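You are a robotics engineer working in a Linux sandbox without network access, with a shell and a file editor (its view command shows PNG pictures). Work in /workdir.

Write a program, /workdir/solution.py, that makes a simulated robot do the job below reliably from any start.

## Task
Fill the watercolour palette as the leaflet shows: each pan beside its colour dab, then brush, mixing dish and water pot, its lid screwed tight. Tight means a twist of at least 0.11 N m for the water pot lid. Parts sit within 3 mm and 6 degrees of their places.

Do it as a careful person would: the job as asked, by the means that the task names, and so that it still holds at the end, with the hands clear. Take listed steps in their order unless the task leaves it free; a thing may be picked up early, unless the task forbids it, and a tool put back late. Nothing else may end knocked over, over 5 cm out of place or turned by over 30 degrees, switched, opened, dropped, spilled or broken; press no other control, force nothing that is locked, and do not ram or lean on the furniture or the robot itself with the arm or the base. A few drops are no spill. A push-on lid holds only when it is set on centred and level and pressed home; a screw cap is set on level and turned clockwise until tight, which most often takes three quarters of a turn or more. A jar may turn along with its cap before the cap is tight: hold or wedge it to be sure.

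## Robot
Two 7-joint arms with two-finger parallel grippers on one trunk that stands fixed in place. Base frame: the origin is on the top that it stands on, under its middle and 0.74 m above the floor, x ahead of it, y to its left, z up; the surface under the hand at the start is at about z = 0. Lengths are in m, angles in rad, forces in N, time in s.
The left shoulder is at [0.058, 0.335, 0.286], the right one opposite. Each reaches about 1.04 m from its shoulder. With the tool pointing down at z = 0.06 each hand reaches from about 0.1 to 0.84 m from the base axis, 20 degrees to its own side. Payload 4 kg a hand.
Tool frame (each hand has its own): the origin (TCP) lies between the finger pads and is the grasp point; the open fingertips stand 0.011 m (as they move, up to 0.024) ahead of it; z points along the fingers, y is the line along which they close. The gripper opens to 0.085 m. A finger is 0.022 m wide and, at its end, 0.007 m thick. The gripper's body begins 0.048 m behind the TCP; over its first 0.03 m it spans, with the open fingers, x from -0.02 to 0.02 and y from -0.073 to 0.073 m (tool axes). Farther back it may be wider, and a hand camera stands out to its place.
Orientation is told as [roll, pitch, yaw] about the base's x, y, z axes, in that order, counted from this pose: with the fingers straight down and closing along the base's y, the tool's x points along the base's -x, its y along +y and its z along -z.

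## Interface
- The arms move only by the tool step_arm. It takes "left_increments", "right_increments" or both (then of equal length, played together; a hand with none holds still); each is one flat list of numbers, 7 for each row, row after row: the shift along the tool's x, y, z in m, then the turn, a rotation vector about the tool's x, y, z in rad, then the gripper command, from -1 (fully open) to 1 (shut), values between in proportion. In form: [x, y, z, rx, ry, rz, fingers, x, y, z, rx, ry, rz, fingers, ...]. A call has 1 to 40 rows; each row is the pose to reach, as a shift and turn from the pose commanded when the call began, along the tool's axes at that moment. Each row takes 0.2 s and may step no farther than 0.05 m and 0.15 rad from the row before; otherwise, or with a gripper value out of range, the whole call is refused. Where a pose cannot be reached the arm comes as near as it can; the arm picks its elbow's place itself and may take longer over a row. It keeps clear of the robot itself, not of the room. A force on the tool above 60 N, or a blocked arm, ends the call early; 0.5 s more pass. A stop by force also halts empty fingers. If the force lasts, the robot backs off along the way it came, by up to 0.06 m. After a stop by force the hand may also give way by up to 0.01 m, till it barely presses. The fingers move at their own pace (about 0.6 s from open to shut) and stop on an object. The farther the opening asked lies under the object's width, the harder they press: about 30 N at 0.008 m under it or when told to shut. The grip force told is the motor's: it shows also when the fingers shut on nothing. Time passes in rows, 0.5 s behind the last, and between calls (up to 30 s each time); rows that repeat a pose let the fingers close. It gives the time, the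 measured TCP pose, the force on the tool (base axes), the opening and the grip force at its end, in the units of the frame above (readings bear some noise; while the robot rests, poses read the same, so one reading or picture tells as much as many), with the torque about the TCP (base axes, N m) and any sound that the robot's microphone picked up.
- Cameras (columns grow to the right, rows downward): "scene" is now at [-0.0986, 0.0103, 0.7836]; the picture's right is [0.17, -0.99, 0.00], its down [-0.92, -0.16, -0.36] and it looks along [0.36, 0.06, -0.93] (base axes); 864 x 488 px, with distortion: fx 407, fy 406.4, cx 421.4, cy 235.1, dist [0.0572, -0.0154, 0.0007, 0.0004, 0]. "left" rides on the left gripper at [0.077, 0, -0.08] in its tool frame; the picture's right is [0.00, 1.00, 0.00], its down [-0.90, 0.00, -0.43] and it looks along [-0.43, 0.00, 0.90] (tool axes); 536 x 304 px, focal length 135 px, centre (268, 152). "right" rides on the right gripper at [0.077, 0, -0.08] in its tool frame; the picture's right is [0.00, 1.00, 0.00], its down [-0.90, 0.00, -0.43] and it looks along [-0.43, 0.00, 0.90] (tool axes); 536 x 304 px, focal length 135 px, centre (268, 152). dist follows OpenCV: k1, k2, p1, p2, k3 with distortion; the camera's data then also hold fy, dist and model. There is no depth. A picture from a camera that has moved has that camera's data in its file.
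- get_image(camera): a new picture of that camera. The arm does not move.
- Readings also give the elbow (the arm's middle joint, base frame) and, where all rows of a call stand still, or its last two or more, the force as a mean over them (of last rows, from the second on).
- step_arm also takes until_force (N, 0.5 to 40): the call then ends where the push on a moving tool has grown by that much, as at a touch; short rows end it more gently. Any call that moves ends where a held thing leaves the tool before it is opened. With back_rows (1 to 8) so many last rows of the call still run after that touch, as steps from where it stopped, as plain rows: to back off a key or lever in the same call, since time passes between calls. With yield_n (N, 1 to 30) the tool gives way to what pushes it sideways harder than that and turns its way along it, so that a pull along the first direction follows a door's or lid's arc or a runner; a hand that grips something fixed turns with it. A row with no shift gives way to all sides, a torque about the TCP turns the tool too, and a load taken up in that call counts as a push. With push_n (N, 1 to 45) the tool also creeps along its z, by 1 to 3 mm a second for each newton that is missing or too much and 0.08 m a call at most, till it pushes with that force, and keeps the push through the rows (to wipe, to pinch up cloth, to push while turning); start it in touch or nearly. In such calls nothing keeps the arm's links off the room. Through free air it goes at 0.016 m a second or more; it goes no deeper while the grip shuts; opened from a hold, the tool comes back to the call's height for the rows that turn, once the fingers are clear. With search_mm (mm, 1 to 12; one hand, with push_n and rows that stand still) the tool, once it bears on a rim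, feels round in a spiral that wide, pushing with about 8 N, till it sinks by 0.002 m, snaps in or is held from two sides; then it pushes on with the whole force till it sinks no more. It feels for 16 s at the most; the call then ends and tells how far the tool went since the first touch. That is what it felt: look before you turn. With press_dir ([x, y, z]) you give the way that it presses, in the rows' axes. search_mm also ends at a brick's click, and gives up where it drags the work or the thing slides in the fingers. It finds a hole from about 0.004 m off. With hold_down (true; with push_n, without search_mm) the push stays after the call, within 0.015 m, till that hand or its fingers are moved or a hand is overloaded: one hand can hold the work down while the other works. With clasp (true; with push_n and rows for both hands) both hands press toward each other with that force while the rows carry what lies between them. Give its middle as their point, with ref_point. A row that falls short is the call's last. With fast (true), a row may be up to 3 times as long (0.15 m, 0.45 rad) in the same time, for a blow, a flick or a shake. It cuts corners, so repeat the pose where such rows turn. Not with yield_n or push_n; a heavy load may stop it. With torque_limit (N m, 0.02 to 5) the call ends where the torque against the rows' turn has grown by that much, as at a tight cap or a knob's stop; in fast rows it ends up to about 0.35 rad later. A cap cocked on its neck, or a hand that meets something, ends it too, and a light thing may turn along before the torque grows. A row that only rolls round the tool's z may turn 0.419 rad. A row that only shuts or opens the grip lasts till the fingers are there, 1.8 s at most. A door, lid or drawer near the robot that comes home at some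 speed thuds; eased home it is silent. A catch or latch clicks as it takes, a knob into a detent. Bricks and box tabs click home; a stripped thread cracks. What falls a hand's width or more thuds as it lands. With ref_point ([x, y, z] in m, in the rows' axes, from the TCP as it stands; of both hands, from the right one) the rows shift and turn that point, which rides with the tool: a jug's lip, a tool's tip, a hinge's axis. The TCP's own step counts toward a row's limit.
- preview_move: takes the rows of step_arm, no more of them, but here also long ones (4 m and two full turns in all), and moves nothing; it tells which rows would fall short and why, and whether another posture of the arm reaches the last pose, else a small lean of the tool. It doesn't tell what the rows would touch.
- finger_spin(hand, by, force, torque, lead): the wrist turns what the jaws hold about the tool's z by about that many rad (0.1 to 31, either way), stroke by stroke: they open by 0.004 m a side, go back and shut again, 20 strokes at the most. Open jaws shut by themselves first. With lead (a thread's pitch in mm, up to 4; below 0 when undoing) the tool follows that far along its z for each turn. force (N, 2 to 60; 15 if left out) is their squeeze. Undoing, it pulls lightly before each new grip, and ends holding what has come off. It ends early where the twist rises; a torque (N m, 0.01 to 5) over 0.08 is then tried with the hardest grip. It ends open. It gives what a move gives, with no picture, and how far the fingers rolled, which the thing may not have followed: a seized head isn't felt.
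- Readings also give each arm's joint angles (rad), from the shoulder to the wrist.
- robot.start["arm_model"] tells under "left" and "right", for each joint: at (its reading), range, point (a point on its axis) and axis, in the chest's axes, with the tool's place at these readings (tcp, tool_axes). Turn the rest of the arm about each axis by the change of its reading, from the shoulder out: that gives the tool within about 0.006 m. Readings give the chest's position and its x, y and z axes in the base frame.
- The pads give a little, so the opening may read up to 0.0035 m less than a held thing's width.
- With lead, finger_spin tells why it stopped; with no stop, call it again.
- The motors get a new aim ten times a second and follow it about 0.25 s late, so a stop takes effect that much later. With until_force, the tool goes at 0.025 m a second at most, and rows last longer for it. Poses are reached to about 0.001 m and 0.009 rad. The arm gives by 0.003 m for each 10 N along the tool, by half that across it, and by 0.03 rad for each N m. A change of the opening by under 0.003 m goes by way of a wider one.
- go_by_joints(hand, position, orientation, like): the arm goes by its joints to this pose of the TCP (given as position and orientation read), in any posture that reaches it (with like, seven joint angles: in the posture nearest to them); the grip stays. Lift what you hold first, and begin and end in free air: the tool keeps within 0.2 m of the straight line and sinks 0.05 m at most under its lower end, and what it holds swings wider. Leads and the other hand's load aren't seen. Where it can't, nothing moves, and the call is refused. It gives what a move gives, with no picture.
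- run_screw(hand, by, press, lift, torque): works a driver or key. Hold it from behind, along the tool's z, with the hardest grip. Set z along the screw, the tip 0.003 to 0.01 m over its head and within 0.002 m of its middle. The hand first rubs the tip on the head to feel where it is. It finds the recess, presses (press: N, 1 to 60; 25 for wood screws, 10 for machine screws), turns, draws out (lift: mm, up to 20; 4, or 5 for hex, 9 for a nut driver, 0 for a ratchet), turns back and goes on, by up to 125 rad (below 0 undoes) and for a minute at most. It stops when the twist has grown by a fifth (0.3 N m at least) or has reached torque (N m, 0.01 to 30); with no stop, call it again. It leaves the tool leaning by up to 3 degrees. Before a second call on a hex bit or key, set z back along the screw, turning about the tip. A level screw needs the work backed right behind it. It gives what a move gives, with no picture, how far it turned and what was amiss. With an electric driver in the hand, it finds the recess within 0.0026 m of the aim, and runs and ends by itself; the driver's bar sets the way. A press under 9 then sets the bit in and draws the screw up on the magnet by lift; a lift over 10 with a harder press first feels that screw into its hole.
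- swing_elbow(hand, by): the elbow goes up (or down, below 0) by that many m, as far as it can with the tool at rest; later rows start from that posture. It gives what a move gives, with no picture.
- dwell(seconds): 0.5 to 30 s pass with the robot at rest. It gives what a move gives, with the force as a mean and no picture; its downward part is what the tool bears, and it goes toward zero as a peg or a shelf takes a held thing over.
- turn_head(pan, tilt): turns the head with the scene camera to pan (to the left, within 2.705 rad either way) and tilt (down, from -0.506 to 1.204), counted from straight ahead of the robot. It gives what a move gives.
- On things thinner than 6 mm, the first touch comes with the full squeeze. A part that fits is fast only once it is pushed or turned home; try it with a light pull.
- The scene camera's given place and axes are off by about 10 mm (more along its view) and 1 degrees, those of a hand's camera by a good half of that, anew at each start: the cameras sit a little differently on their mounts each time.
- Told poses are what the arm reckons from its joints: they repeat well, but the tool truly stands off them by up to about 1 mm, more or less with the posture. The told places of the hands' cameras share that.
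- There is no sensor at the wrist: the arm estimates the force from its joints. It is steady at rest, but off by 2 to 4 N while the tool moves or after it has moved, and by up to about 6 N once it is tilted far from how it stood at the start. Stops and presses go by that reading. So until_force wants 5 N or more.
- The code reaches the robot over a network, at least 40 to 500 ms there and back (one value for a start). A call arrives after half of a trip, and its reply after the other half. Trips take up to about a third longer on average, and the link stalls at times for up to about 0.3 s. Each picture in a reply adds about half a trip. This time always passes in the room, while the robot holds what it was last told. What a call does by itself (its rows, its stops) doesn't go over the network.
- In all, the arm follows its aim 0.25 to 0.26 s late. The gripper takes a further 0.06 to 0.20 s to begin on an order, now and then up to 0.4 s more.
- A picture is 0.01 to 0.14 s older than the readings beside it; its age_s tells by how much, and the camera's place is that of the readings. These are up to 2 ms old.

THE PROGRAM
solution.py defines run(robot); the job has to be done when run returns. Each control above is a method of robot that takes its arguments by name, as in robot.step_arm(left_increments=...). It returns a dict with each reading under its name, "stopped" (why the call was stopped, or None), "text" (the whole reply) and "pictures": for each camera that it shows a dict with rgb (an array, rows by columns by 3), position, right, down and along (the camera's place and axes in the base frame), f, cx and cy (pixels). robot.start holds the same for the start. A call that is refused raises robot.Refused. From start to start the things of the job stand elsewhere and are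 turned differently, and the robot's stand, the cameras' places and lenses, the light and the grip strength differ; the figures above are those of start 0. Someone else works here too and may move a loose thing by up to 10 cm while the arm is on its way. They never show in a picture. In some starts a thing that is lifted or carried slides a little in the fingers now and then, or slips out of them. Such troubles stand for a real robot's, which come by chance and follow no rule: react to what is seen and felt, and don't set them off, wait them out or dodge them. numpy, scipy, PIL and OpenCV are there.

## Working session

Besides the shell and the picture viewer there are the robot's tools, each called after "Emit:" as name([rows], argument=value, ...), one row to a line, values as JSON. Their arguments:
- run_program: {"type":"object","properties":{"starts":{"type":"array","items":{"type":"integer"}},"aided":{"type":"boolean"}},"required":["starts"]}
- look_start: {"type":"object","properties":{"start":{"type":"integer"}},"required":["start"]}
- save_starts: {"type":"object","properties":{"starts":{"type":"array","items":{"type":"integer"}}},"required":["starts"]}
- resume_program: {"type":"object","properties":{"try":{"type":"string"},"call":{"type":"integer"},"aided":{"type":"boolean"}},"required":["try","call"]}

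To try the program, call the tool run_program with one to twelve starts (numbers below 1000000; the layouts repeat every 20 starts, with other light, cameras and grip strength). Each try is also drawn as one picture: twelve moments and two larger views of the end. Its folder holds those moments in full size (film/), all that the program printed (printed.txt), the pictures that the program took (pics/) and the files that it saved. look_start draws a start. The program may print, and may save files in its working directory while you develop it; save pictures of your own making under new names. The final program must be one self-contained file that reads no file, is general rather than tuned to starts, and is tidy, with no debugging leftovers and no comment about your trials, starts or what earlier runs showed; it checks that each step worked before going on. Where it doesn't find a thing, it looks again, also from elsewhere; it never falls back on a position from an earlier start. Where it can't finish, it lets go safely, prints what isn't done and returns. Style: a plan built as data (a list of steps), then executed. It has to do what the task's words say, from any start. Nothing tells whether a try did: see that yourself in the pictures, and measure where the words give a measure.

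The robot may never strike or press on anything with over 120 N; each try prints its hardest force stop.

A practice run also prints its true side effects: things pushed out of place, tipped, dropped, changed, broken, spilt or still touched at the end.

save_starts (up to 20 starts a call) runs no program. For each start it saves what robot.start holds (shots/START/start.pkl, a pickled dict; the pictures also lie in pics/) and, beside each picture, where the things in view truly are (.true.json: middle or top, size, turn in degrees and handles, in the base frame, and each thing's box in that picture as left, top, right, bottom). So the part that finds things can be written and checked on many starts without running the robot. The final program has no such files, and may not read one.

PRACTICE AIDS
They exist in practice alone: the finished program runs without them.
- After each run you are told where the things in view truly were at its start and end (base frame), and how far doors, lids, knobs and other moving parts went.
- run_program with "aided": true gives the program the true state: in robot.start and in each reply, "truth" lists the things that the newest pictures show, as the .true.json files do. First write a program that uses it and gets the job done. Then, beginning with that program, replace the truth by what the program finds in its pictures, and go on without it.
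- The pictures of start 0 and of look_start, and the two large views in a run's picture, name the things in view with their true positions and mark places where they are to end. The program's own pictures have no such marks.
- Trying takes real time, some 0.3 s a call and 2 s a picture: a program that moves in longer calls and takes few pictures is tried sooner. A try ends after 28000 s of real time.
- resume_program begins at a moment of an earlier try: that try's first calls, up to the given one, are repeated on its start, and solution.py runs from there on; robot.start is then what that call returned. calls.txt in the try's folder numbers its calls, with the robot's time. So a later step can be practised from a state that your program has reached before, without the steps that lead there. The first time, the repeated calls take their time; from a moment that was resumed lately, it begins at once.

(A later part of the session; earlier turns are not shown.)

View /tmp/a.png

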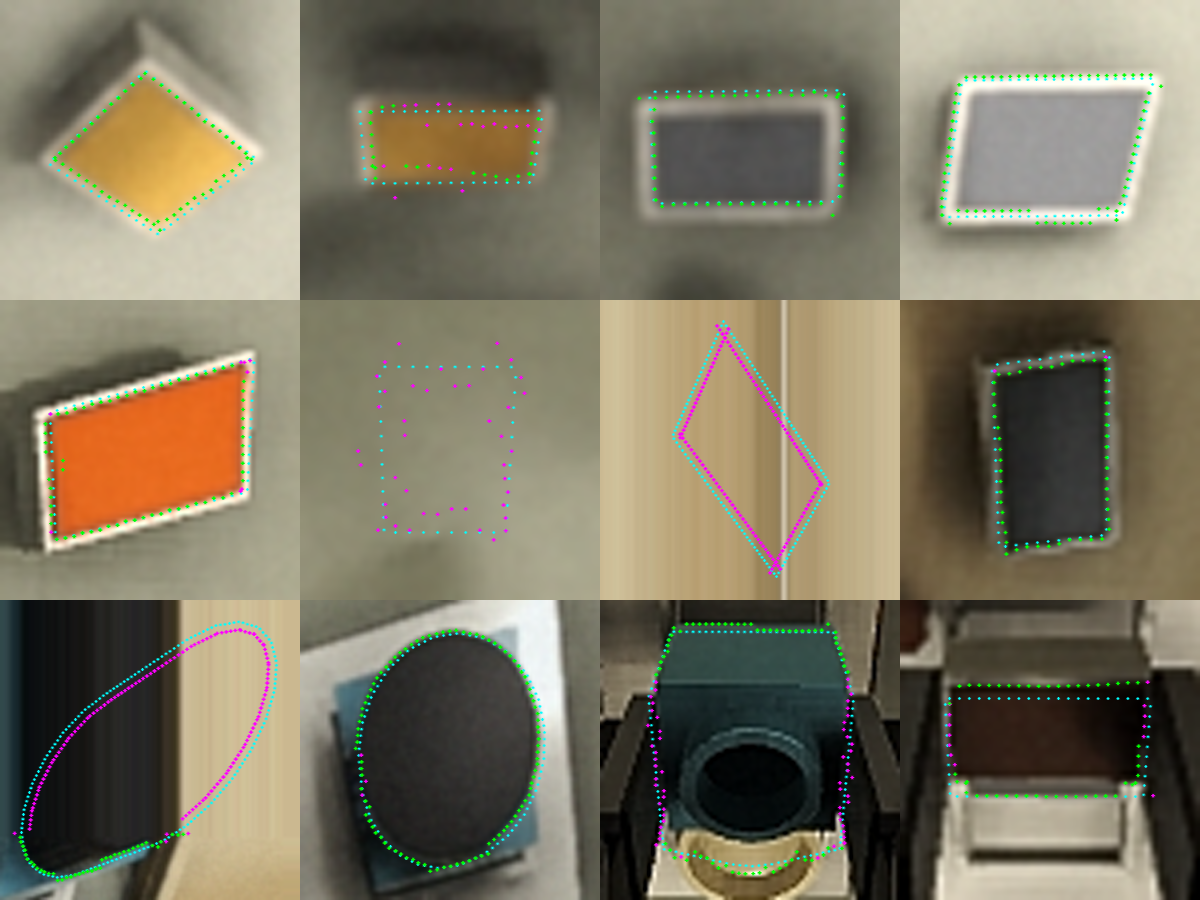

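```bash
cd /workdir && wc -l dev/p*.py && cat dev/p1*.py dev/p2*.py dev/p3*.py
```

```text
   96 dev/p1_geometry.py
  113 dev/p2_things.py
  200 dev/p3_vision.py
  299 dev/p4_parts.py
  174 dev/p5_room.py
  182 dev/p6_arm.py
  126 dev/p7_plan.py
  283 dev/p8_bench.py
  317 dev/p9_job.py
    8 dev/pc.py
 1798 total
"""Fill the watercolour palette: twelve pans, brush, mixing dish, water pot and its lid.

The colour dabs on the palette calibrate the cameras and give the reference colours.
Every part is measured from close by, gripped, measured again in the fingers, set down
by touch and checked in its place.  Poses are 4 x 4 matrices in the base frame.
"""
import contextlib
import functools
import itertools
from dataclasses import dataclass, field

import cv2
import numpy as np
from scipy.optimize import least_squares
from scipy.spatial.transform import Rotation


# ---------------------------------------------------------------- geometry

UP = np.array([0.0, 0.0, 1.0])


def frame(position=(0, 0, 0), turn=(0, 0, 0)):
    """Pose from a position and a rotation vector or matrix."""
    pose = np.eye(4)
    turn = np.asarray(turn, float)
    pose[:3, :3] = turn if turn.ndim == 2 else cv2.Rodrigues(turn)[0]
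    pose[:3, 3] = position
    return pose


def flat(x, y, z, yaw=0.0):
    return frame((x, y, z), (0, 0, yaw))


def inverse(pose):
    return frame(-pose[:3, :3].T @ pose[:3, 3], pose[:3, :3].T)


def apply(pose, points):
    return np.asarray(points, float) @ pose[:3, :3].T + pose[:3, 3]


def raised(pose, by):
    return frame(UP * by) @ pose


def turn_of(pose):
    return Rotation.from_matrix(pose[:3, :3]).as_rotvec()


def yaw_of(pose):
    return np.arctan2(pose[1, 0] - pose[0, 1], pose[0, 0] + pose[1, 1])


def tilt_of(pose):
    return np.arccos(np.clip(pose[2, 2], -1, 1))


def apart(a, b):
    """Level distance between two poses."""
    return np.linalg.norm(a[:2, 3] - b[:2, 3])


def blend(a, b, share):
    step = inverse(a) @ b
    return a @ frame(step[:3, 3] * share, turn_of(step) * share)


def wrap(angle):
    return (angle + np.pi) % (2 * np.pi) - np.pi


def unit(vectors):
    return vectors / np.maximum(np.linalg.norm(vectors, axis=-1, keepdims=True), 1e-12)


def lattice(xs, ys, zs):
    return np.stack(np.meshgrid(xs, ys, zs, indexing="ij"), -1).reshape(-1, 3).astype(float)


def oblong(half_x, half_y, z):
    return np.array([(half_x, half_y, z), (-half_x, half_y, z),
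                     (-half_x, -half_y, z), (half_x, -half_y, z)])


def along_sides(corners, count):
    shares = (np.arange(count)[:, None, None] + 0.5) / count
    return (corners * (1 - shares) + np.roll(corners, -1, 0) * shares).reshape(-1, 3)


def ring(radius, z, count=24):
    angles = np.arange(count) * 2 * np.pi / count
    return np.c_[radius * np.cos(angles), radius * np.sin(angles), np.full(count, z)]


# ---------------------------------------------------------------- the things

# Rough colours, as shares of the palette's white, in the order of the dabs.
PAINTS = {
    "yellow": (0.95, 0.78, 0.12), "orange": (0.92, 0.40, 0.11), "red": (0.76, 0.14, 0.13),
    "pink": (0.93, 0.40, 0.66), "purple": (0.32, 0.17, 0.58), "blue": (0.16, 0.26, 0.72),
    "teal": (0.11, 0.58, 0.59), "green": (0.20, 0.53, 0.15), "ochre": (0.88, 0.73, 0.38),
    "brown": (0.38, 0.20, 0.15), "grey": (0.48, 0.51, 0.56), "black": (0.11, 0.11, 0.12),
}
COLOURS = {**PAINTS, "brush": (0.36, 0.10, 0.11), "dish": (0.88, 0.81, 0.63),
           "pot": (0.22, 0.42, 0.52), "lid": (0.15, 0.15, 0.17), "white": (0.9, 0.9, 0.9)}

# The palette's frame lies on the table under the middle of the dabs.
FLOOR = 0.018
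DABS = lattice([0.0573, -0.0573], 0.058 - 0.0232 * np.arange(6), [FLOOR + 0.0006])
TRAY = oblong(0.069, 0.114, FLOOR) - (0, 0.037, 0)
ROW = 0.0313
SEATS_Y = -0.114

QUARTER = np.pi / 2
UPRIGHT, ON_SIDE, ON_END, OVER = (0, 0, 0), (QUARTER, 0, 0), (0, QUARTER, 0), (np.pi, 0, 0)
TIPPED = 0.55
LEANING = ((0.35, 0, 0), (0, 0.35, 0), (0.7, 0, 0))


@dataclass(eq=False)
class Face:
    """How a part shows when it lies in certain ways: convex outlines of one colour.

    normal: the way that a flat face looks; None for the outline of a whole body.
    rimmed: a thin white line runs round it; blur then makes it look smaller than it is.
    """
    outlines: list
    rests: tuple
    tolerance: float
    normal: tuple = None
    colour: str = None
    rimmed: bool = False

    def __post_init__(self):
        self.turns = np.array([(flat(0, 0, 0, yaw) @ frame(turn=rest))[:3, :3]
                               for rest in self.rests for yaw in np.radians(np.arange(0, 360, 6))])


@dataclass(eq=False)
class Kind:
    """A kind of part, in its own frame, which has the palette's axes once it is in place.

    patch: half the length and height of what the fingers can bear on, round grip_at.
    """
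    half: np.ndarray
    symmetry: int
    faces: list
    patch: tuple
    grip_at: tuple = (0, 0, 0)

    def __post_init__(self):
        self.half = np.array(self.half)
        x, y, z = self.half
        self.round = self.symmetry > 4
        self.corners = np.concatenate([ring(x, h) if self.round else oblong(x, y, h) for h in (-z, z)])

    def face(self, pose):
        """The face that shows from above."""
        return max(self.faces, key=lambda face: pose[2, :3] @ (face.normal or UP))

    def bottom(self, pose):
        return apply(pose, self.corners)[:, 2].min()

    def equals(self, pose):
        """The poses that look the same as this one."""
        return [pose @ flat(0, 0, 0, 2 * np.pi * k / self.symmetry) for k in range(self.symmetry)]


def handle_ring(radius, y):
    return ring(radius, y, 12)[:, [0, 2, 1]]


PAN = Kind((0.015, 0.0095, 0.006), 2, [
    Face([np.r_[oblong(0.014, 0.0085, 0.0059), oblong(0.014, 0.0085, 0.0064)]],
         (UPRIGHT, *LEANING), tolerance=0.12, normal=(0, 0, 1), rimmed=True),
    Face([lattice([-0.015, 0.015], [0.0095], [-0.006, 0.006])], (ON_SIDE,), 0.16, (0, 1, 0), "white"),
    Face([lattice([-0.015], [-0.0095, 0.0095], [-0.006, 0.006])], (ON_END,), 0.16, (-1, 0, 0), "white"),
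    Face([oblong(0.015, 0.0095, -0.006)], (OVER,), 0.16, (0, 0, -1), "white")], patch=(0.0095, 0.006))
BRUSH = Kind((0.0045, 0.067, 0.0045), 1, [
    Face([np.r_[handle_ring(0.0023, 0.067), handle_ring(0.0041, 0.035), handle_ring(0.0044, -0.0293)]],
         (UPRIGHT,), tolerance=0.18)], patch=(0.009, 0.002), grip_at=(0, 0.007, -0.002))
DISH = Kind((0.022, 0.022, 0.0075), 24, [
    Face([ring(0.022, 0.0068), ring(0.019, 0.0068)],
         (UPRIGHT, LEANING[0]), tolerance=0.25, normal=(0, 0, 1))], patch=(0.004, 0.007))
POT = Kind((0.018, 0.018, 0.018), 4, [
    Face([np.r_[oblong(0.018, 0.018, -0.018), oblong(0.018, 0.018, 0.010), ring(0.014, 0.018)]],
         (UPRIGHT, ON_SIDE, OVER), tolerance=0.22)], patch=(0.011, 0.009), grip_at=(0, 0, -0.002))
LID = Kind((0.017, 0.017, 0.0062), 24, [
    Face([np.r_[ring(0.017, -0.0062), ring(0.017, 0.0062)]],
         (UPRIGHT, LEANING[0], ON_SIDE), tolerance=0.15)], patch=(0.004, 0.003))
KINDS = {**dict.fromkeys(PAINTS, PAN), "brush": BRUSH, "dish": DISH, "pot": POT, "lid": LID}

PLACES = {
    **{name: flat(np.sign(dab[0]) * ROW, dab[1], FLOOR + 0.006) for name, dab in zip(PAINTS, DABS)},
    "brush": flat(0, -0.009, FLOOR + 0.0115),
    "dish": flat(-ROW, SEATS_Y, FLOOR + 0.0075),
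    "pot": flat(ROW, SEATS_Y, FLOOR + 0.018),
    "lid": flat(ROW, SEATS_Y, FLOOR + 0.035),
}

# The leaflet's frame lies at the middle of its foot, with z up along its leaning face.
LEAFLET_LEAN = frame(turn=(0, 0.47, 0))
LEAFLET = np.array([(0, -0.21, 0.297), (0, -0.21, 0.002), (0, 0.21, 0.002), (0, 0.21, 0.297)])
BOARD_TOP = 0.006
BOARD = oblong(0.12, 0.125, BOARD_TOP)


# ---------------------------------------------------------------- pictures

CAMERA_IN_TOOL = frame((0.077, 0, -0.0803), (0, -0.4451, 0)) @ flat(0, 0, 0, np.pi / 2)


def fingertip(gap):
    """How far the fingertips stand ahead of the TCP at this opening."""
    return np.sqrt(0.057 ** 2 - (gap / 2 - 0.0055) ** 2) - 0.0326


@dataclass
class Camera:
    """What has been learnt about a camera: its mounting error and its colours."""
    mount: np.ndarray = field(default_factory=frame)
    white: np.ndarray = field(default_factory=lambda: np.full(3, 210.0))
    colours: dict = field(default_factory=lambda: {k: np.array(c) for k, c in COLOURS.items()})


class View:
    """One picture with the geometry of the camera that took it."""

    def __init__(self, picture, camera, tool=None, gap=None):
        self.camera, self.rgb = camera, np.asarray(picture["rgb"], np.float32)
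        axes = np.array([picture[k] for k in ("right", "down", "along")]).T
        self.told = frame(picture["position"], Rotation.from_matrix(axes).as_matrix())
        self.focal = np.array([picture["f"], picture.get("fy", picture["f"])])
        self.centre = np.array([picture["cx"], picture["cy"]]) - 0.5
        self.dist = np.asarray(picture.get("dist", np.zeros(5)), float)
        self.clear = np.ones(self.rgb.shape[:2], np.uint8)
        self.blobs = None
        if tool is not None:
            self.told = blend(self.told, tool @ CAMERA_IN_TOOL, 0.5)
            self.tool = self.told @ inverse(CAMERA_IN_TOOL)
            self.mask_fingers(gap)

    @property
    def pose(self):
        return self.told @ self.camera.mount

    def mask_fingers(self, gap):
        tip = fingertip(gap)
        for side in (-1, 1):
            pad = lattice([-0.012, 0.012], side * (gap / 2 + np.array([0, 0.009])), [tip + 0.001, -0.02])
            link = np.r_[lattice([-0.016, 0.016], side * (gap / 2 + np.array([0.004, 0.018])), [tip - 0.018]),
                         lattice([-0.021, 0.021], [side * 0.01, side * 0.08], [-0.048])]
            for piece in (pad, link):
                hull = cv2.convexHull(np.round(self.project(apply(self.tool, piece))).astype(np.int32))
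                cv2.fillConvexPoly(self.clear, hull, 0)

    def project(self, points, pose=None):
        seen = apply(inverse(self.pose if pose is None else pose), points)
        xy = np.clip(seen[..., :2] / np.maximum(seen[..., 2:], 1e-3), -50, 50)
        if self.dist.any():
            k1, k2, p1, p2, k3 = self.dist
            r2 = np.minimum((xy ** 2).sum(-1, keepdims=True), 2.0)
            skew = np.array([p2, p1])
            xy = xy * (1 + r2 * (k1 + r2 * (k2 + r2 * k3)) + 2 * (xy @ skew)[..., None]) + r2 * skew
        return xy * self.focal + self.centre

    def on_level(self, pixels, z):
        """Where the rays through these pixels meet the level z."""
        xy = (np.asarray(pixels, float).reshape(-1, 2) - self.centre) / self.focal
        if self.dist.any():
            xy = cv2.undistortPoints(xy[:, None], np.eye(3), self.dist)[:, 0]
        pose = self.pose
        rays = np.c_[xy, np.ones(len(xy))] @ pose[:3, :3].T
        return pose[:3, 3] + rays * (z - pose[2, 3]) / np.minimum(rays[:, 2:], -1e-3)

    def shows(self, pixels):
        return pick(self.clear, pixels, cv2.INTER_NEAREST) > 0

    def colour_at(self, pixels):
        return pick(self.rgb, pixels) / self.camera.white


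def pick(image, pixels, method=cv2.INTER_LINEAR):
    """The image's values at a list or a grid of pixels."""
    grid = np.asarray(pixels, np.float32)
    values = cv2.remap(image, grid.reshape(-1, grid.shape[-2], 2), None, method)
    return values.reshape(grid.shape[:-1] + image.shape[2:])


def tone(colour):
    """Colour as hue and saturation, with a lesser weight on the brightness."""
    total = np.sum(colour, -1, keepdims=True) + 0.15
    return np.concatenate([(np.asarray(colour) + 0.05) / total, 0.13 * np.log(total)], -1)


def tone_gap(a, b):
    return np.linalg.norm(tone(a) - tone(b), axis=-1)


# ---------------------------------------------------------------- the palette

def spot_palette(view, near=(0.35, 0.0), reach=0.45):
    """Rough pose of the palette: where the pattern of dabs fits best."""
    step = 0.002
    span = np.arange(-reach - 0.09, reach + 0.09, step)
    grid = lattice(near[0] + span, near[1] + span, DABS[:1, 2]).reshape(len(span), len(span), 3)
    pixels = view.project(grid)
    top = view.colour_at(pixels).astype(np.float32)
    white = cv2.blur(cv2.dilate(top, np.ones((9, 9))), (5, 5))
    tones, shown = tone(top / np.maximum(white, 0.2)), view.shows(pixels)
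    likeness = [shown * np.exp(-((tones - tone(c)) ** 2).sum(-1) / (0.6 * tone_gap(c, np.ones(3))) ** 2)
                for c in PAINTS.values()]
    rim = 43
    size = len(span) - 2 * rim
    best, pose = 3.0, None
    for yaw in np.radians(np.arange(-180, 180, 2)):
        offsets = np.round(apply(flat(0, 0, 0, yaw), DABS)[:, :2] / step).astype(int) + rim
        score = sum(image[i:i + size, j:j + size] for image, (i, j) in zip(likeness, offsets))
        _, peak, _, (j, i) = cv2.minMaxLoc(cv2.blur(score, (3, 3)))
        if peak > best:
            best, pose = peak, flat(*grid[i + rim, j + rim, :2], 0, yaw)
    return pose


def trace_dab(view, palette, middle):
    """Pixel of the middle, colour and surrounding white of the dab near this point, or None."""
    spokes = ring(1, 0, 40) * (0.005, 0.0085, 0)
    radii = np.linspace(0, 1.7, 52)
    each = np.arange(len(spokes))
    for _ in range(4):
        pixels = view.project(apply(palette, middle + spokes[:, None] * radii[:, None]))
        if not view.shows(pixels[:, :42]).all():
            return None
        colours = view.colour_at(pixels)
        colour = np.median(colours[:, :14], (0, 1))
        change = np.linalg.norm(colours - colour, axis=-1)
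        level = max(0.5 * np.median(change[:, 38:45]), 0.04)
        edge = np.argmax(change > level, 1)
        inner, outer = change[each, edge - 1], change[each, edge]
        radius = radii[edge - 1] + radii[1] * np.clip((level - inner) / (outer - inner + 1e-9), 0, 1)
        moments = cv2.moments((spokes[:, :2] * radius[:, None] * 1000).astype(np.float32))
        if moments["m00"] < 20:
            return None
        middle = middle + np.array([moments["m10"], moments["m01"], 0]) / moments["m00"] / 1000
    if (edge > 0).all() and 100 < moments["m00"] < 175:
        return view.project(apply(palette, middle)), colour, np.median(colours[:, 40:46], (0, 1))
    return None


def trace_dabs(view, palette):
    """The dabs that show whole and in their own colours: {index: (pixel, colour, white)}."""
    found = {}
    for index, name in enumerate(PAINTS):
        dab = trace_dab(view, palette, DABS[index])
        if dab and tone_gap(dab[1] / dab[2], view.camera.colours[name]) < 0.16:
            found[index] = dab
    return found


def dab_errors(view, dabs, palette, camera_pose=None):
    pixels = np.array([dab[0] for dab in dabs.values()])
    return (view.project(apply(palette, DABS[list(dabs)]), camera_pose) - pixels).ravel()


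def fit_palette(view, palette):
    """The palette's pose, refined on the dabs in one view; None if they are not there."""
    dabs = trace_dabs(view, palette)
    if len(dabs) < 2:
        return None
    for stiffness in (200, 10):
        fit = least_squares(lambda x: np.r_[dab_errors(view, dabs, palette @ flat(*x[:2], 0, x[2])), stiffness * x[2]],
                            np.zeros(3), loss="soft_l1", f_scale=0.2, x_scale=(1, 1, 10))
        if np.median(abs(fit.fun)) < 0.3 and (len(dabs) > 3 or abs(fit.x).max() < 0.002):
            return palette @ flat(*fit.x[:2], 0, fit.x[2])
    return None


def fit_mount(sightings, palette, palette_known=False):
    """A camera's mount and the palette's pose from (view, dabs) pairs, and the worst view's misfit."""
    slack = 1e-5 if palette_known else 1.0
    scale = np.array([0.008] * 3 + [0.015] * 3 + [slack] * 3)

    def poses(x):
        x = x * scale
        return frame(x[:3], x[3:6]), palette @ flat(x[6], x[7], 0, x[8])

    def errors(x):
        mount, pose = poses(x)
        return np.concatenate([dab_errors(v, dabs, pose, v.told @ mount) for v, dabs in sightings] + [0.3 * x])

    fit = least_squares(errors, least_squares(errors, np.zeros(9), x_scale="jac").x,
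                        loss="soft_l1", f_scale=0.4, x_scale="jac")
    mount, pose = poses(fit.x)
    return mount, pose, max(np.median(abs(dab_errors(v, dabs, pose, v.told @ mount))) for v, dabs in sightings)


def fit_camera(camera, sightings, palette, palette_known=False):
    """Learn a camera's mount and colours from (view, dabs) pairs; gives the palette's pose."""
    camera.mount, pose, _ = fit_mount(sightings, palette, palette_known)
    for index, name in enumerate(PAINTS):
        seen = [dabs[index][1] / dabs[index][2] for _, dabs in sightings if index in dabs]
        if seen:
            camera.colours[name] = np.median(seen, 0)
    camera.white = camera.white * np.median([dab[2] for _, dabs in sightings for dab in dabs.values()], 0)
    return pose
```

```bash
cd /workdir && cat dev/p4*.py dev/p5*.py
```

```text
# ---------------------------------------------------------------- finding parts

COMPASS = ring(1, 0, 24)[:, :2]
WORKSPACE = np.array([(-0.12, -0.75), (0.75, 0.75)])


@dataclass(eq=False)
class Blob:
    middle: np.ndarray
    extent: np.ndarray
    colour: np.ndarray
    flaw: float


@dataclass(eq=False)
class Guess:
    """A possible pose of a part; the lower the cost, the likelier it is."""
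    name: str
    pose: np.ndarray
    cost: float


def centred(extent):
    """Middle of a convex shape, from its extents along COMPASS, and the extents about that middle."""
    middle = extent @ COMPASS * 2 / len(COMPASS)
    return middle, extent - middle @ COMPASS.T


def find_blobs(view):
    """Compact patches in the workspace that stand out in brightness or in hue."""
    if view.blobs is not None:
        return view.blobs
    colour = (view.rgb / view.camera.white).astype(np.float32)
    soft = cv2.GaussianBlur(colour, (0, 0), 0.5)
    red, green, blue = np.moveaxis(soft / (soft.sum(-1, keepdims=True) + 0.25), -1, 0)
    slope = np.sqrt(sum((cv2.Sobel(colour, cv2.CV_32F, *way) ** 2).sum(-1) for way in ((1, 0), (0, 1)))) / 8
    finder = cv2.MSER_create(delta=3, min_area=18, max_area=7000, max_variation=0.7, min_diversity=0.15)
    blobs = {}
    for channel in (210 * np.sqrt(soft.mean(-1)), 100 + 290 * (red - blue),
                    110 + 300 * (red - green), 100 + 360 * (green - blue)):
        for region, box in zip(*finder.detectRegions(np.clip(channel, 0, 255).astype(np.uint8))):
            hull = cv2.convexHull(region)[:, 0]
            filled = len(region) / (cv2.contourArea(hull) + cv2.arcLength(hull, True) / 2 + 1)
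            key = (*(box // 2), round(filled * 6))
            if key in blobs or view.clear[region[:, 1], region[:, 0]].mean() < 0.85:
                continue
            middle, extent = centred((hull @ COMPASS.T).max(0) + 0.4)
            place = view.on_level(middle, 0.015)[0, :2]
            if filled > 0.35 and (place > WORKSPACE[0]).all() and (place < WORKSPACE[1]).all():
                crisp = np.median(slope[hull[:, 1], hull[:, 0]])
                depth = (extent - (region - middle) @ COMPASS.T).min(1)
                core = region[depth >= min(2.0, np.median(depth))]
                blobs[key] = Blob(middle, extent, np.median(colour[core[:, 1], core[:, 0]], 0),
                                  2.5 * max(0, 0.92 - filled) + 0.04 / (crisp + 0.005))
    view.blobs = list(blobs.values())
    return view.blobs


def find_rims(view, bounds):
    """Bright rings of the size of the dish's rim, as blobs."""
    step, margin, height = 0.001, 26, 0.019
    xs, ys = (np.arange(low - 0.03, high + 0.03, step) for low, high in bounds.T)
    grid = lattice(xs, ys, [height]).reshape(len(xs), len(ys), 3)
    top = pick(view.rgb.mean(-1), view.project(grid)) / np.float32(view.camera.white.mean())

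    def shifted(offset):
        i, j = np.round(offset / step).astype(int) + margin
        return top[i:i + len(xs) - 2 * margin, j:j + len(ys) - 2 * margin]

    score = sum(np.clip(shifted(0.0205 * way) - np.maximum(shifted(0.0175 * way) - 0.02, shifted(0.0238 * way)),
                        -0.02, 0.07) for way in COMPASS) / (0.07 * len(COMPASS))
    rims = []
    for _ in range(3):
        _, peak, _, (j, i) = cv2.minMaxLoc(score)
        cv2.circle(score, (j, i), 15, 0, -1)
        centre = grid[i + margin, j + margin]
        if peak > 0.35:
            extent = (view.project(centre + ring(0.022, 0)) @ COMPASS.T).max(0)
            colour = np.median(view.colour_at(view.project(centre + ring(0.0205, 0))), 0)
            rims.append(Blob(*centred(extent), colour, 5 * max(0, 0.8 - peak)))
    return rims


def guess_poses(view, name, ground, near=None, within=0.05):
    """Poses of a part that would explain some blob, the likeliest first; ground(point) is a height."""
    kind, guesses = KINDS[name], []
    blobs = find_blobs(view)
    if kind is DISH:
        blobs = blobs + find_rims(view, WORKSPACE if near is None else near[:2] + [[-within], [within]])
    if near is not None and blobs:
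        places = view.on_level([blob.middle for blob in blobs], near[2])
        blobs = [b for b, place in zip(blobs, places) if np.linalg.norm(place - near) < within]
    for face in kind.faces if blobs else []:
        gaps = tone_gap(np.array([blob.colour for blob in blobs]), view.camera.colours[face.colour or name])
        shapes = face.outlines[0] @ face.turns.transpose(0, 2, 1)
        heights = -(kind.corners @ face.turns[:, 2].T).min(0)
        for blob, gap in zip(blobs, gaps):
            if gap > 0.17:
                continue
            level = ground(view.on_level(blob.middle, 0.02)[0])
            point = view.on_level(blob.middle, level + heights[0] + shapes[0, :, 2].mean())[0]
            scale = (view.project(point + np.eye(3) * 0.001) - view.project(point)) / 0.001
            offsets, extents = centred((shapes @ (scale @ COMPASS.T)).max(1))
            misfit = np.sqrt(((extents - blob.extent) ** 2).mean(1)) / (0.35 + 0.05 * blob.extent.mean())
            for rest, some in zip(face.rests, np.split(np.arange(len(misfit)), len(face.rests))):
                k = some[misfit[some].argmin()]
                if misfit[k] < 3.5:
                    place = view.on_level(blob.middle - offsets[k], level + heights[k])[0]
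                    cost = gap / 0.045 + misfit[k] + blob.flaw + min(1.5, 1.5 * np.linalg.norm(rest))
                    guesses.append(Guess(name, frame(place, face.turns[k]), cost))
    kept = []
    for guess in sorted(guesses, key=lambda g: g.cost):
        if not any(apart(guess.pose, k.pose) < 0.008 and np.allclose(guess.pose[2, :3], k.pose[2, :3]) for k in kept):
            kept.append(guess)
            if len(kept) == 30:
                break
    return kept


def outline_points(view, shape, pose):
    """Points (in the part's frame) along a shape's outline in a view, and their outward normals."""
    pixels = view.project(apply(pose, shape))
    order = cv2.convexHull(pixels.astype(np.float32), returnPoints=False)[:, 0]
    onward = np.roll(order, -1)
    sides = pixels[onward] - pixels[order]
    ends = np.r_[0, np.cumsum(np.linalg.norm(sides, axis=1) + 1e-6)]
    count = int(np.clip(ends[-1] / 1.6, 24, 200))
    along = np.interp((np.arange(count) + 0.5) * ends[-1] / count, ends, np.arange(len(ends)))
    side, share = along.astype(int), (along % 1)[:, None]
    return shape[order[side]] * (1 - share) + shape[onward[side]] * share, unit(sides[side, ::-1] * (1, -1))


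def find_edges(view, name, face, pose, search, shades):
    """Match a part's outline to the edges in a view: points, normals, edge pixels and weights."""
    points, normals = map(np.concatenate, zip(*(outline_points(view, s, pose) for s in face.outlines)))
    pixels = view.project(apply(pose, points))
    step = 0.25
    across = np.arange(-search - 4, search + 4.01, step)
    rays = pixels[:, None] + normals[:, None] * across[:, None]
    colours = view.colour_at(rays)
    colour = view.camera.colours[face.colour or name]
    change = np.roll(colours, -2, 1) - np.roll(colours, 2, 1)
    slope = np.maximum(change @ unit(1.05 - colour), 0) if face.rimmed else np.linalg.norm(change, axis=-1)
    slope[:, :5] = slope[:, -5:] = 0
    unlike = tone(colours)[:, :, None] - tone(np.outer(shades, colour))
    own = 1 / (1 + (unlike ** 2 @ (1, 1, 1, 0.5)).min(-1) / face.tolerance ** 2)
    inside, outside = np.roll(own, 5, 1), np.roll(own, -4, 1)
    strength = np.sqrt(slope) * inside ** 2 * np.clip(1 + inside - outside, 0.3, 2)
    each = np.arange(len(points))
    shifts = lattice(*[np.arange(-search, search + 0.01, 0.5)] * 2, [0])[:, :2]
    shifts = shifts[np.linalg.norm(shifts, axis=1) <= search]
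    columns = np.round((shifts @ normals.T - across[0]) / step).astype(int)
    expected = across[columns[strength[each, columns].sum(1).argmax()]]
    peaks = (slope >= np.roll(slope, 1, 1)) & (slope > np.roll(slope, -1, 1))
    score = strength * peaks * np.exp(-((across - expected[:, None]) / 1.8) ** 2)
    best = np.clip(score.argmax(1), 5, len(across) - 6)
    window = best[:, None] + np.arange(-3, 4)
    crest = np.maximum(slope[each[:, None], window] - 0.5 * slope[each, best, None], 1e-9)
    found = pixels + normals * ((crest * across[window]).sum(1) / crest.sum(1))[:, None]
    weights = np.clip(slope[each, best] / 0.04 - 0.5, 0, 1) * np.clip(inside[each, best] * 4 - 0.6, 0, 1)
    return points, normals, found, weights


def fit_part(views, name, pose, spread, search, held=False):
    """Fit a part's pose to its outline in the views; gives it and the least share that matched.

    spread: how far the pose may be off, as three shifts and three turns in the base's axes,
    or in the tool's for a part that is held, and so lies in the fingers' shadow.
    """
    face = KINDS[name].face(pose)
    anchor = frame(pose[:3, 3], views[0].tool[:3, :3] if held else np.eye(3))
    local = inverse(anchor) @ pose
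    bias, slack = (0.3, 0.25) if face.rimmed else (0, 0.1)
    x = np.zeros(6 + 3 * len(views))

    def posed(x):
        return anchor @ frame(x[:3] * spread[:3], x[3:6] * spread[3:]) @ local

    def misses(x):
        now = posed(x)
        return [((view.project(apply(now, points)) + 0.1 * own[:2] - found) * normals).sum(1) - bias - slack * own[2]
                for view, own, (points, normals, found, _) in zip(views, x[6:].reshape(-1, 3), edges)]

    def errors(x):
        return np.concatenate([m * e[3] * s for m, e, s in zip(misses(x), edges, shown)])

    shades, units = (1, 0.45, 0.2) if held else (1, 0.55), np.eye(len(x))
    for reach, scale in ((search, 2.0), (1, 1.2), (0, 0.7), (0, 0.45)):
        edges = [find_edges(view, name, face, posed(x), reach, shades) for view in views]
        shown = [view.shows(e[2]) | held for view, e in zip(views, edges)]
        for _ in range(3):
            error = errors(x)
            slopes = np.array([(errors(x + d) - error) / 0.01 for d in units * 0.01])
            weighted = slopes / (1 + (error / max(scale, 1.5 * np.median(abs(error)))) ** 2) * 2
            x = x - np.linalg.solve(weighted @ slopes.T + units, weighted @ error + x)
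    matched = [((abs(m) < 0.7) * e[3] * s).sum() / max(s.sum(), 0.7 * len(s))
               for m, e, s in zip(misses(x), edges, shown)]
    return posed(x), min(matched) - 0.05 * max(0, abs(x[6:]).max() - 5)


def spread(level, height, tilt, yaw):
    return np.array([level, level, height, tilt, tilt, yaw]) + 1e-6


def facing(view, pose, normal):
    return pose[:3, :3] @ normal @ unit(view.pose[:3, 3] - pose[:3, 3])


def top_colour(view, pan):
    points = apply(pan, lattice(np.linspace(-0.01, 0.01, 7), np.linspace(-0.005, 0.005, 4), [0.0062]))
    return np.median(view.colour_at(view.project(points)), 0)


def paint_in(views, pan):
    """The name of the paint in a pan, judged against its white rim; None if it is no paint."""
    rims = apply(pan, [along_sides(oblong(0.0145 + d, 0.009 + d, 0.0055), 8) for d in np.linspace(-8e-4, 8e-4, 5)])
    gaps = dict.fromkeys([*PAINTS, None], 0)
    for view in views:
        colour = top_colour(view, pan) / (np.percentile(view.colour_at(view.project(rims)).mean(-1).max(0), 65) + 0.01)
        for name in gaps:
            gaps[name] += tone_gap(colour, view.camera.colours.get(name, np.ones(3))) / len(views)
    name = min(gaps, key=gaps.get)
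    return name if gaps[name] < 0.15 else None


def paint_side(views, pan):
    """The pose of a pan that stands on an edge, turned so that its top is where the paint shows."""
    def whiteness(pose):
        view = max(views, key=lambda view: facing(view, pose, UP))
        colour = top_colour(view, pose) + 0.01
        return colour.min() ** 2 / colour.max() if facing(view, pose, UP) > 0.25 else 0.085

    return min(pan, pan @ frame(turn=np.pi * np.array(PAN.face(pan).normal)), key=whiteness)


def in_sight(view, name, pose):
    return view.shows(view.project(apply(pose, KINDS[name].face(pose).outlines[0]))).mean() > 0.7


def levelled(pose):
    """The pose turned so that its steepest axis is plumb."""
    steepest = abs(pose[2, :3]).argmax()
    across = np.cross(pose[:3, steepest] * np.sign(pose[2, steepest]), UP)
    turn = frame(turn=unit(across) * np.arcsin(np.linalg.norm(across)))
    return frame(pose[:3, 3], (turn @ pose)[:3, :3])


def casts_shade(views, pan):
    """Whether the upright sides of a tipped pan look darker than its top, as those of a solid thing do."""
    def light(view, normal):
        points = PAN.half * (normal + lattice(*[[-0.6, 0, 0.6]] * 3) * (normal == 0))
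        return view.colour_at(view.project(apply(pan, points))).min(-1)

    top, normals = np.array(PAN.face(pan).normal), np.r_[np.eye(3), -np.eye(3)]
    darker = [light(view, normal) < 0.8 * np.median(light(view, top)) for view in views for normal in normals
              if normal @ top == 0 and facing(view, pan, normal) > 0.2]
    return bool(darker) and np.mean(darker) > 0.8


def measure_part(views, known, ground, possible):
    """A part's pose from close views of where it is thought to be; None if it is not there."""
    name, kind = known.name, KINDS[known.name]

    def guesses():
        yield known
        yield from sorted((g for view in views for g in guess_poses(view, name, ground, known.pose[:3, 3])[:4]),
                          key=lambda g: g.cost)

    best = None
    for guess in guesses():
        pose, matched = fit_part(views, name, guess.pose, spread(0.005, 0.006, 0.15, 0.2), 5)
        if matched < 0.85:
            pose, matched = fit_part(views, name, pose, spread(0.005, 0.006, 0.2, 0.2), 2)
        face = kind.face(pose)
        cost = 1 - matched + 0.15 * bool(face.colour)
        if (face is kind.face(guess.pose) and matched > (0.75 if tilt_of(pose) > TIPPED else 0.5)
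                and (best is None or cost < best.cost - 0.02) and possible(kind, pose)
                and (face.normal is None or all(facing(view, pose, face.normal) > 0.15 for view in views))
                and (not face.rimmed or paint_in(views, pose))
                and (not face.colour or ground(pose[:3, 3]) < FLOOR or casts_shade(views, pose))):
            best = Guess(name, pose, cost)
            if cost < 0.15:
                break
    return best


def settle(views, guess, ground):
    """Lay a measured part level, and on the ground, where the views leave room for that."""
    name, kind = guess.name, KINDS[guess.name]
    lean = np.arccos(min(1, abs(guess.pose[2, :3]).max())) * kind.half.max()
    pose, matched = fit_part(views, name, levelled(guess.pose), spread(0.003, 0.003, 0, 0.1), 1)
    sunk = ground(pose[:3, 3]) - kind.bottom(pose)
    if lean > (0.0026 if 1 - matched < guess.cost + 0.06 or abs(sunk) < 0.001 else 0.0016):
        return guess
    if abs(sunk) < 0.003:
        pose, _ = fit_part(views, name, raised(pose, sunk), spread(0.003, 0, 0, 0.1), 1)
    return Guess(name, pose, guess.cost)


# ---------------------------------------------------------------- the surroundings

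def best_flat_pose(score, low, high, steps):
    """The (x, y, yaw) between two bounds that scores best, searched from coarse to fine."""
    low, high, steps = map(np.array, (low, high, steps))
    for _ in range(3):
        xs, ys, yaws = (np.arange(a, b + 1e-9, step) for a, b, step in zip(low, high, steps))
        shifts = lattice(xs, ys, [0])
        scores = np.array([score(lambda points: apply(flat(0, 0, 0, yaw), points) + shifts[:, None])
                           for yaw in yaws])
        k, i = np.unravel_index(scores.argmax(), scores.shape)
        best = np.r_[shifts[i, :2], yaws[k]]
        low, high, steps = best - 1.5 * steps, best + 1.5 * steps, steps / 3
    return flat(best[0], best[1], 0, best[2]), scores.max()


def find_leaflet(view, palette):
    """The leaflet: a leaning sheet with a bright margin round a lot of print."""
    light = np.log(view.rgb.min(-1) + 10)
    print_ = cv2.blur(np.minimum(abs(cv2.Laplacian(cv2.blur(light, (2, 2)), cv2.CV_32F)), 0.3), (7, 7))
    middle = LEAFLET.mean(0)
    margin, beyond = (apply(LEAFLET_LEAN, along_sides(LEAFLET + np.sign(LEAFLET - middle) * d, 10))
                      for d in (-0.005, 0.007))
    sheet = apply(LEAFLET_LEAN, lattice([0], np.linspace(-0.18, 0.18, 7), np.linspace(0.03, 0.27, 5)))

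    def score(placed):
        step = pick(light, view.project(placed(margin))) - pick(light, view.project(placed(beyond)))
        return np.clip(step, -0.2, 0.3).mean(1) + pick(print_, view.project(placed(sheet))).mean(1)

    x, y = palette[:2, 3]
    pose, quality = best_flat_pose(score, (x + 0.07, y - 0.35, -0.4), (x + 0.36, y + 0.35, 0.4), (0.007, 0.01, 0.04))
    return pose if quality > 0.17 else None


def find_boards(view):
    """The poses of the wooden boards."""
    colour = cv2.GaussianBlur(view.rgb, (0, 0), 0.6) / view.camera.white.astype(np.float32)
    warmth = (colour[..., 0] - colour[..., 2]) / (colour[..., 0] + 0.05)
    table = lattice(np.linspace(0.05, 0.45, 30), np.linspace(-0.45, 0.45, 60), [0])
    warmth -= np.percentile(pick(warmth, view.project(table)), 30)
    wood = np.clip((warmth - 0.05) / 0.1, 0, 1) * (warmth < 0.6) * view.clear
    wood = (wood - 0.4 * view.clear).astype(np.float32)
    inner, outer = (np.concatenate([along_sides(BOARD + np.sign(BOARD) * (d, d, 0) * way, 9) for d in (0.003, 0.012)])
                    for way in (-1, 1))
    inner = np.r_[inner, lattice(*[np.linspace(-0.08, 0.08, 5)] * 2, [BOARD_TOP])]
    boards = []

    def score(placed):
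        return pick(wood, view.project(placed(inner))).mean(1) - 0.7 * pick(wood, view.project(placed(outer))).mean(1)

    for _ in range(2):
        pose, quality = best_flat_pose(score, (0.15, -0.6, -0.5), (0.55, 0.6, 0.5), (0.015, 0.015, 0.1))
        if quality > 0.4:
            boards.append(pose)
            cv2.fillConvexPoly(wood, view.project(apply(pose, BOARD)).astype(np.int32), -0.4)
    return boards


def find_clutter(view):
    """Places covered by large, strongly coloured things such as cloths."""
    colour = cv2.blur(view.rgb, (3, 3)) / view.camera.white
    vivid = (colour.min(-1) < 0.42 * colour.max(-1)).astype(np.uint8) * view.clear
    vivid = cv2.morphologyEx(cv2.morphologyEx(vivid, cv2.MORPH_CLOSE, np.ones((3, 3))),
                             cv2.MORPH_OPEN, cv2.getStructuringElement(cv2.MORPH_ELLIPSE, (23, 23)))
    grid = lattice(*(np.arange(low, high, 0.025) for low, high in WORKSPACE.T), [0])
    bodies = grid[:, None] + np.r_[ring(0.02, 0.005, 8), ring(0.012, 0.04, 8)]
    return grid[pick(vivid, view.project(bodies), cv2.INTER_NEAREST).all(1)]


@dataclass
class Solid:
    """A box or an upright cylinder; berth is the room that one would like to leave round it."""
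    pose: np.ndarray
    half: tuple
    round: bool = False
    berth: float = 0.0


class Room:
    """A set of solids to keep clear of."""

    def __init__(self, solids):
        self.into = np.array([inverse(s.pose) for s in solids])
        self.half = np.array([s.half for s in solids])
        self.round = np.array([s.round for s in solids])
        self.berth = np.array([s.berth for s in solids])

    def distances(self, points, which=slice(None)):
        """Distance from each solid to each point, below zero inside."""
        into, half, round_ = self.into[which], self.half[which], self.round[which]
        local = abs(points @ into[:, :3, :3].transpose(0, 2, 1) + into[:, None, :3, 3])
        local[round_, :, 0] = np.hypot(local[round_, :, 0], local[round_, :, 1])
        local[round_, :, 1] = 0
        beyond = local - half[:, None]
        return np.linalg.norm(np.maximum(beyond, 0), axis=-1) + np.minimum(beyond.max(-1), 0)

    def gaps(self, points):
        """Least distance from each solid to a cluster of points; exact where it is small."""
        middle = points.mean(0, keepdims=True)
        gaps = self.distances(middle)[:, 0] - np.linalg.norm(points - middle, axis=1).max()
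        close = gaps < 0.03
        gaps[close] = self.distances(points, close).min(1)
        return gaps

    def hand_gaps(self, tool, opening, closing_to=None):
        """Least distance from each solid to a hand, with an allowance for all but its fingertips."""
        tips, *rest = hand_points(round(opening, 4), round(closing_to or opening, 4))
        return np.min([self.gaps(apply(tool, tips))] + [self.gaps(apply(tool, p)) - 0.004 for p in rest], 0)

    def crowding(self, gaps):
        return np.maximum(1 - gaps / (self.berth + 1e-6), 0).max()

    def hides(self, eye, point, ahead=0.02):
        line = np.linspace(point + unit(eye - point) * ahead, eye + unit(point - eye) * 0.03, 60)
        return self.distances(line).min() < 0


@functools.lru_cache(None)
def hand_points(opening, closing_to):
    """Points on a hand's surface in the tool's frame: fingertips, linkage, camera and wrist."""
    tip, half = fingertip(opening), opening / 2

    def paired(xs, ys, zs):
        return lattice(xs, np.r_[ys, np.negative(ys)], zs)

    across = np.linspace(-0.011, 0.011, 5)
    tips = np.r_[paired(across, [half, half + 0.007], tip - np.array([0, 0.005, 0.011, 0.018])),
                 paired(across, [closing_to / 2 + 0.001, closing_to / 2 + 0.005], [fingertip(closing_to)])]
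    links = np.r_[paired([-0.011, 0, 0.011], [half + 0.004, half + 0.012], [tip - 0.026, tip - 0.036]),
                  paired([-0.018, 0, 0.018], [half + 0.01, half + 0.026], [tip - 0.048]),
                  paired([-0.02, 0.02], [0.01, 0.035, min(half + 0.05, 0.073)], [-0.048, -0.063, -0.078])]
    camera = np.r_[lattice([0.055, 0.075, 0.095], [-0.022, 0, 0.022], [-0.073, -0.11]),
                   lattice([0.085], [-0.05, 0, 0.05], [-0.15, -0.19])]
    wrist = np.concatenate([ring(0.045, z, 10) for z in np.arange(-0.085, -0.36, -0.035)])
    return tips, links, camera, wrist


def rod(start, end, radius):
    axis = unit(end - start)
    side = unit(np.cross(axis, (0.8, 0.6, 0.01)))
    pose = frame((start + end) / 2, np.c_[side, np.cross(axis, side), axis])
    return Solid(pose, (radius, radius, np.linalg.norm(end - start) / 2 + radius / 2), True, 0.02)


def palette_solids(palette):
    def block(x, y, half_x, half_y, top, **more):
        return Solid(palette @ flat(x, y, 0), (half_x, half_y, top), **more)

    return [block(0, -0.037, 0.069, 0.114, FLOOR + 0.001),
            *(block(x, 0, 0.018, 0.071, FLOOR + 0.0043) for x in (-ROW, ROW)),
            *(block(0, y, 0.007, 0.004, FLOOR + 0.0145, berth=0.004) for y in (0.026, -0.0325)),
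            block(ROW, SEATS_Y, 0.0225, 0.0225, FLOOR + 0.011),
            block(-ROW, SEATS_Y, 0.0265, 0.0265, FLOOR + 0.0058, round=True)]


def board_solids(board):
    return [Solid(board, (0.122, 0.127, BOARD_TOP + 0.001)),
            *(Solid(board @ flat(0, y, 0), (0.122, 0.0045, 0.0104)) for y in (-0.123, 0.123))]


def leaflet_solids(leaflet):
    """The sheet, and the stand and wall behind it."""
    return [Solid(leaflet @ LEAFLET_LEAN @ frame((0.02, 0, 0.15)), (0.025, 0.216, 0.155), berth=0.02),
            Solid(leaflet @ frame((0.16, 0, 0)), (0.04, 0.21, 0.2), berth=0.02),
            Solid(leaflet @ frame((0.36, 0, 0)), (0.1, 1.0, 1.0), berth=0.03)]


def part_solids(name, pose):
    if name == "pot":
        return [Solid(pose @ frame((0, 0, -0.003)), (0.018, 0.018, 0.015), berth=0.006),
                Solid(pose, (0.014, 0.014, 0.018), True)]
    return [Solid(pose, KINDS[name].half, KINDS[name].round, 0.006)]
```

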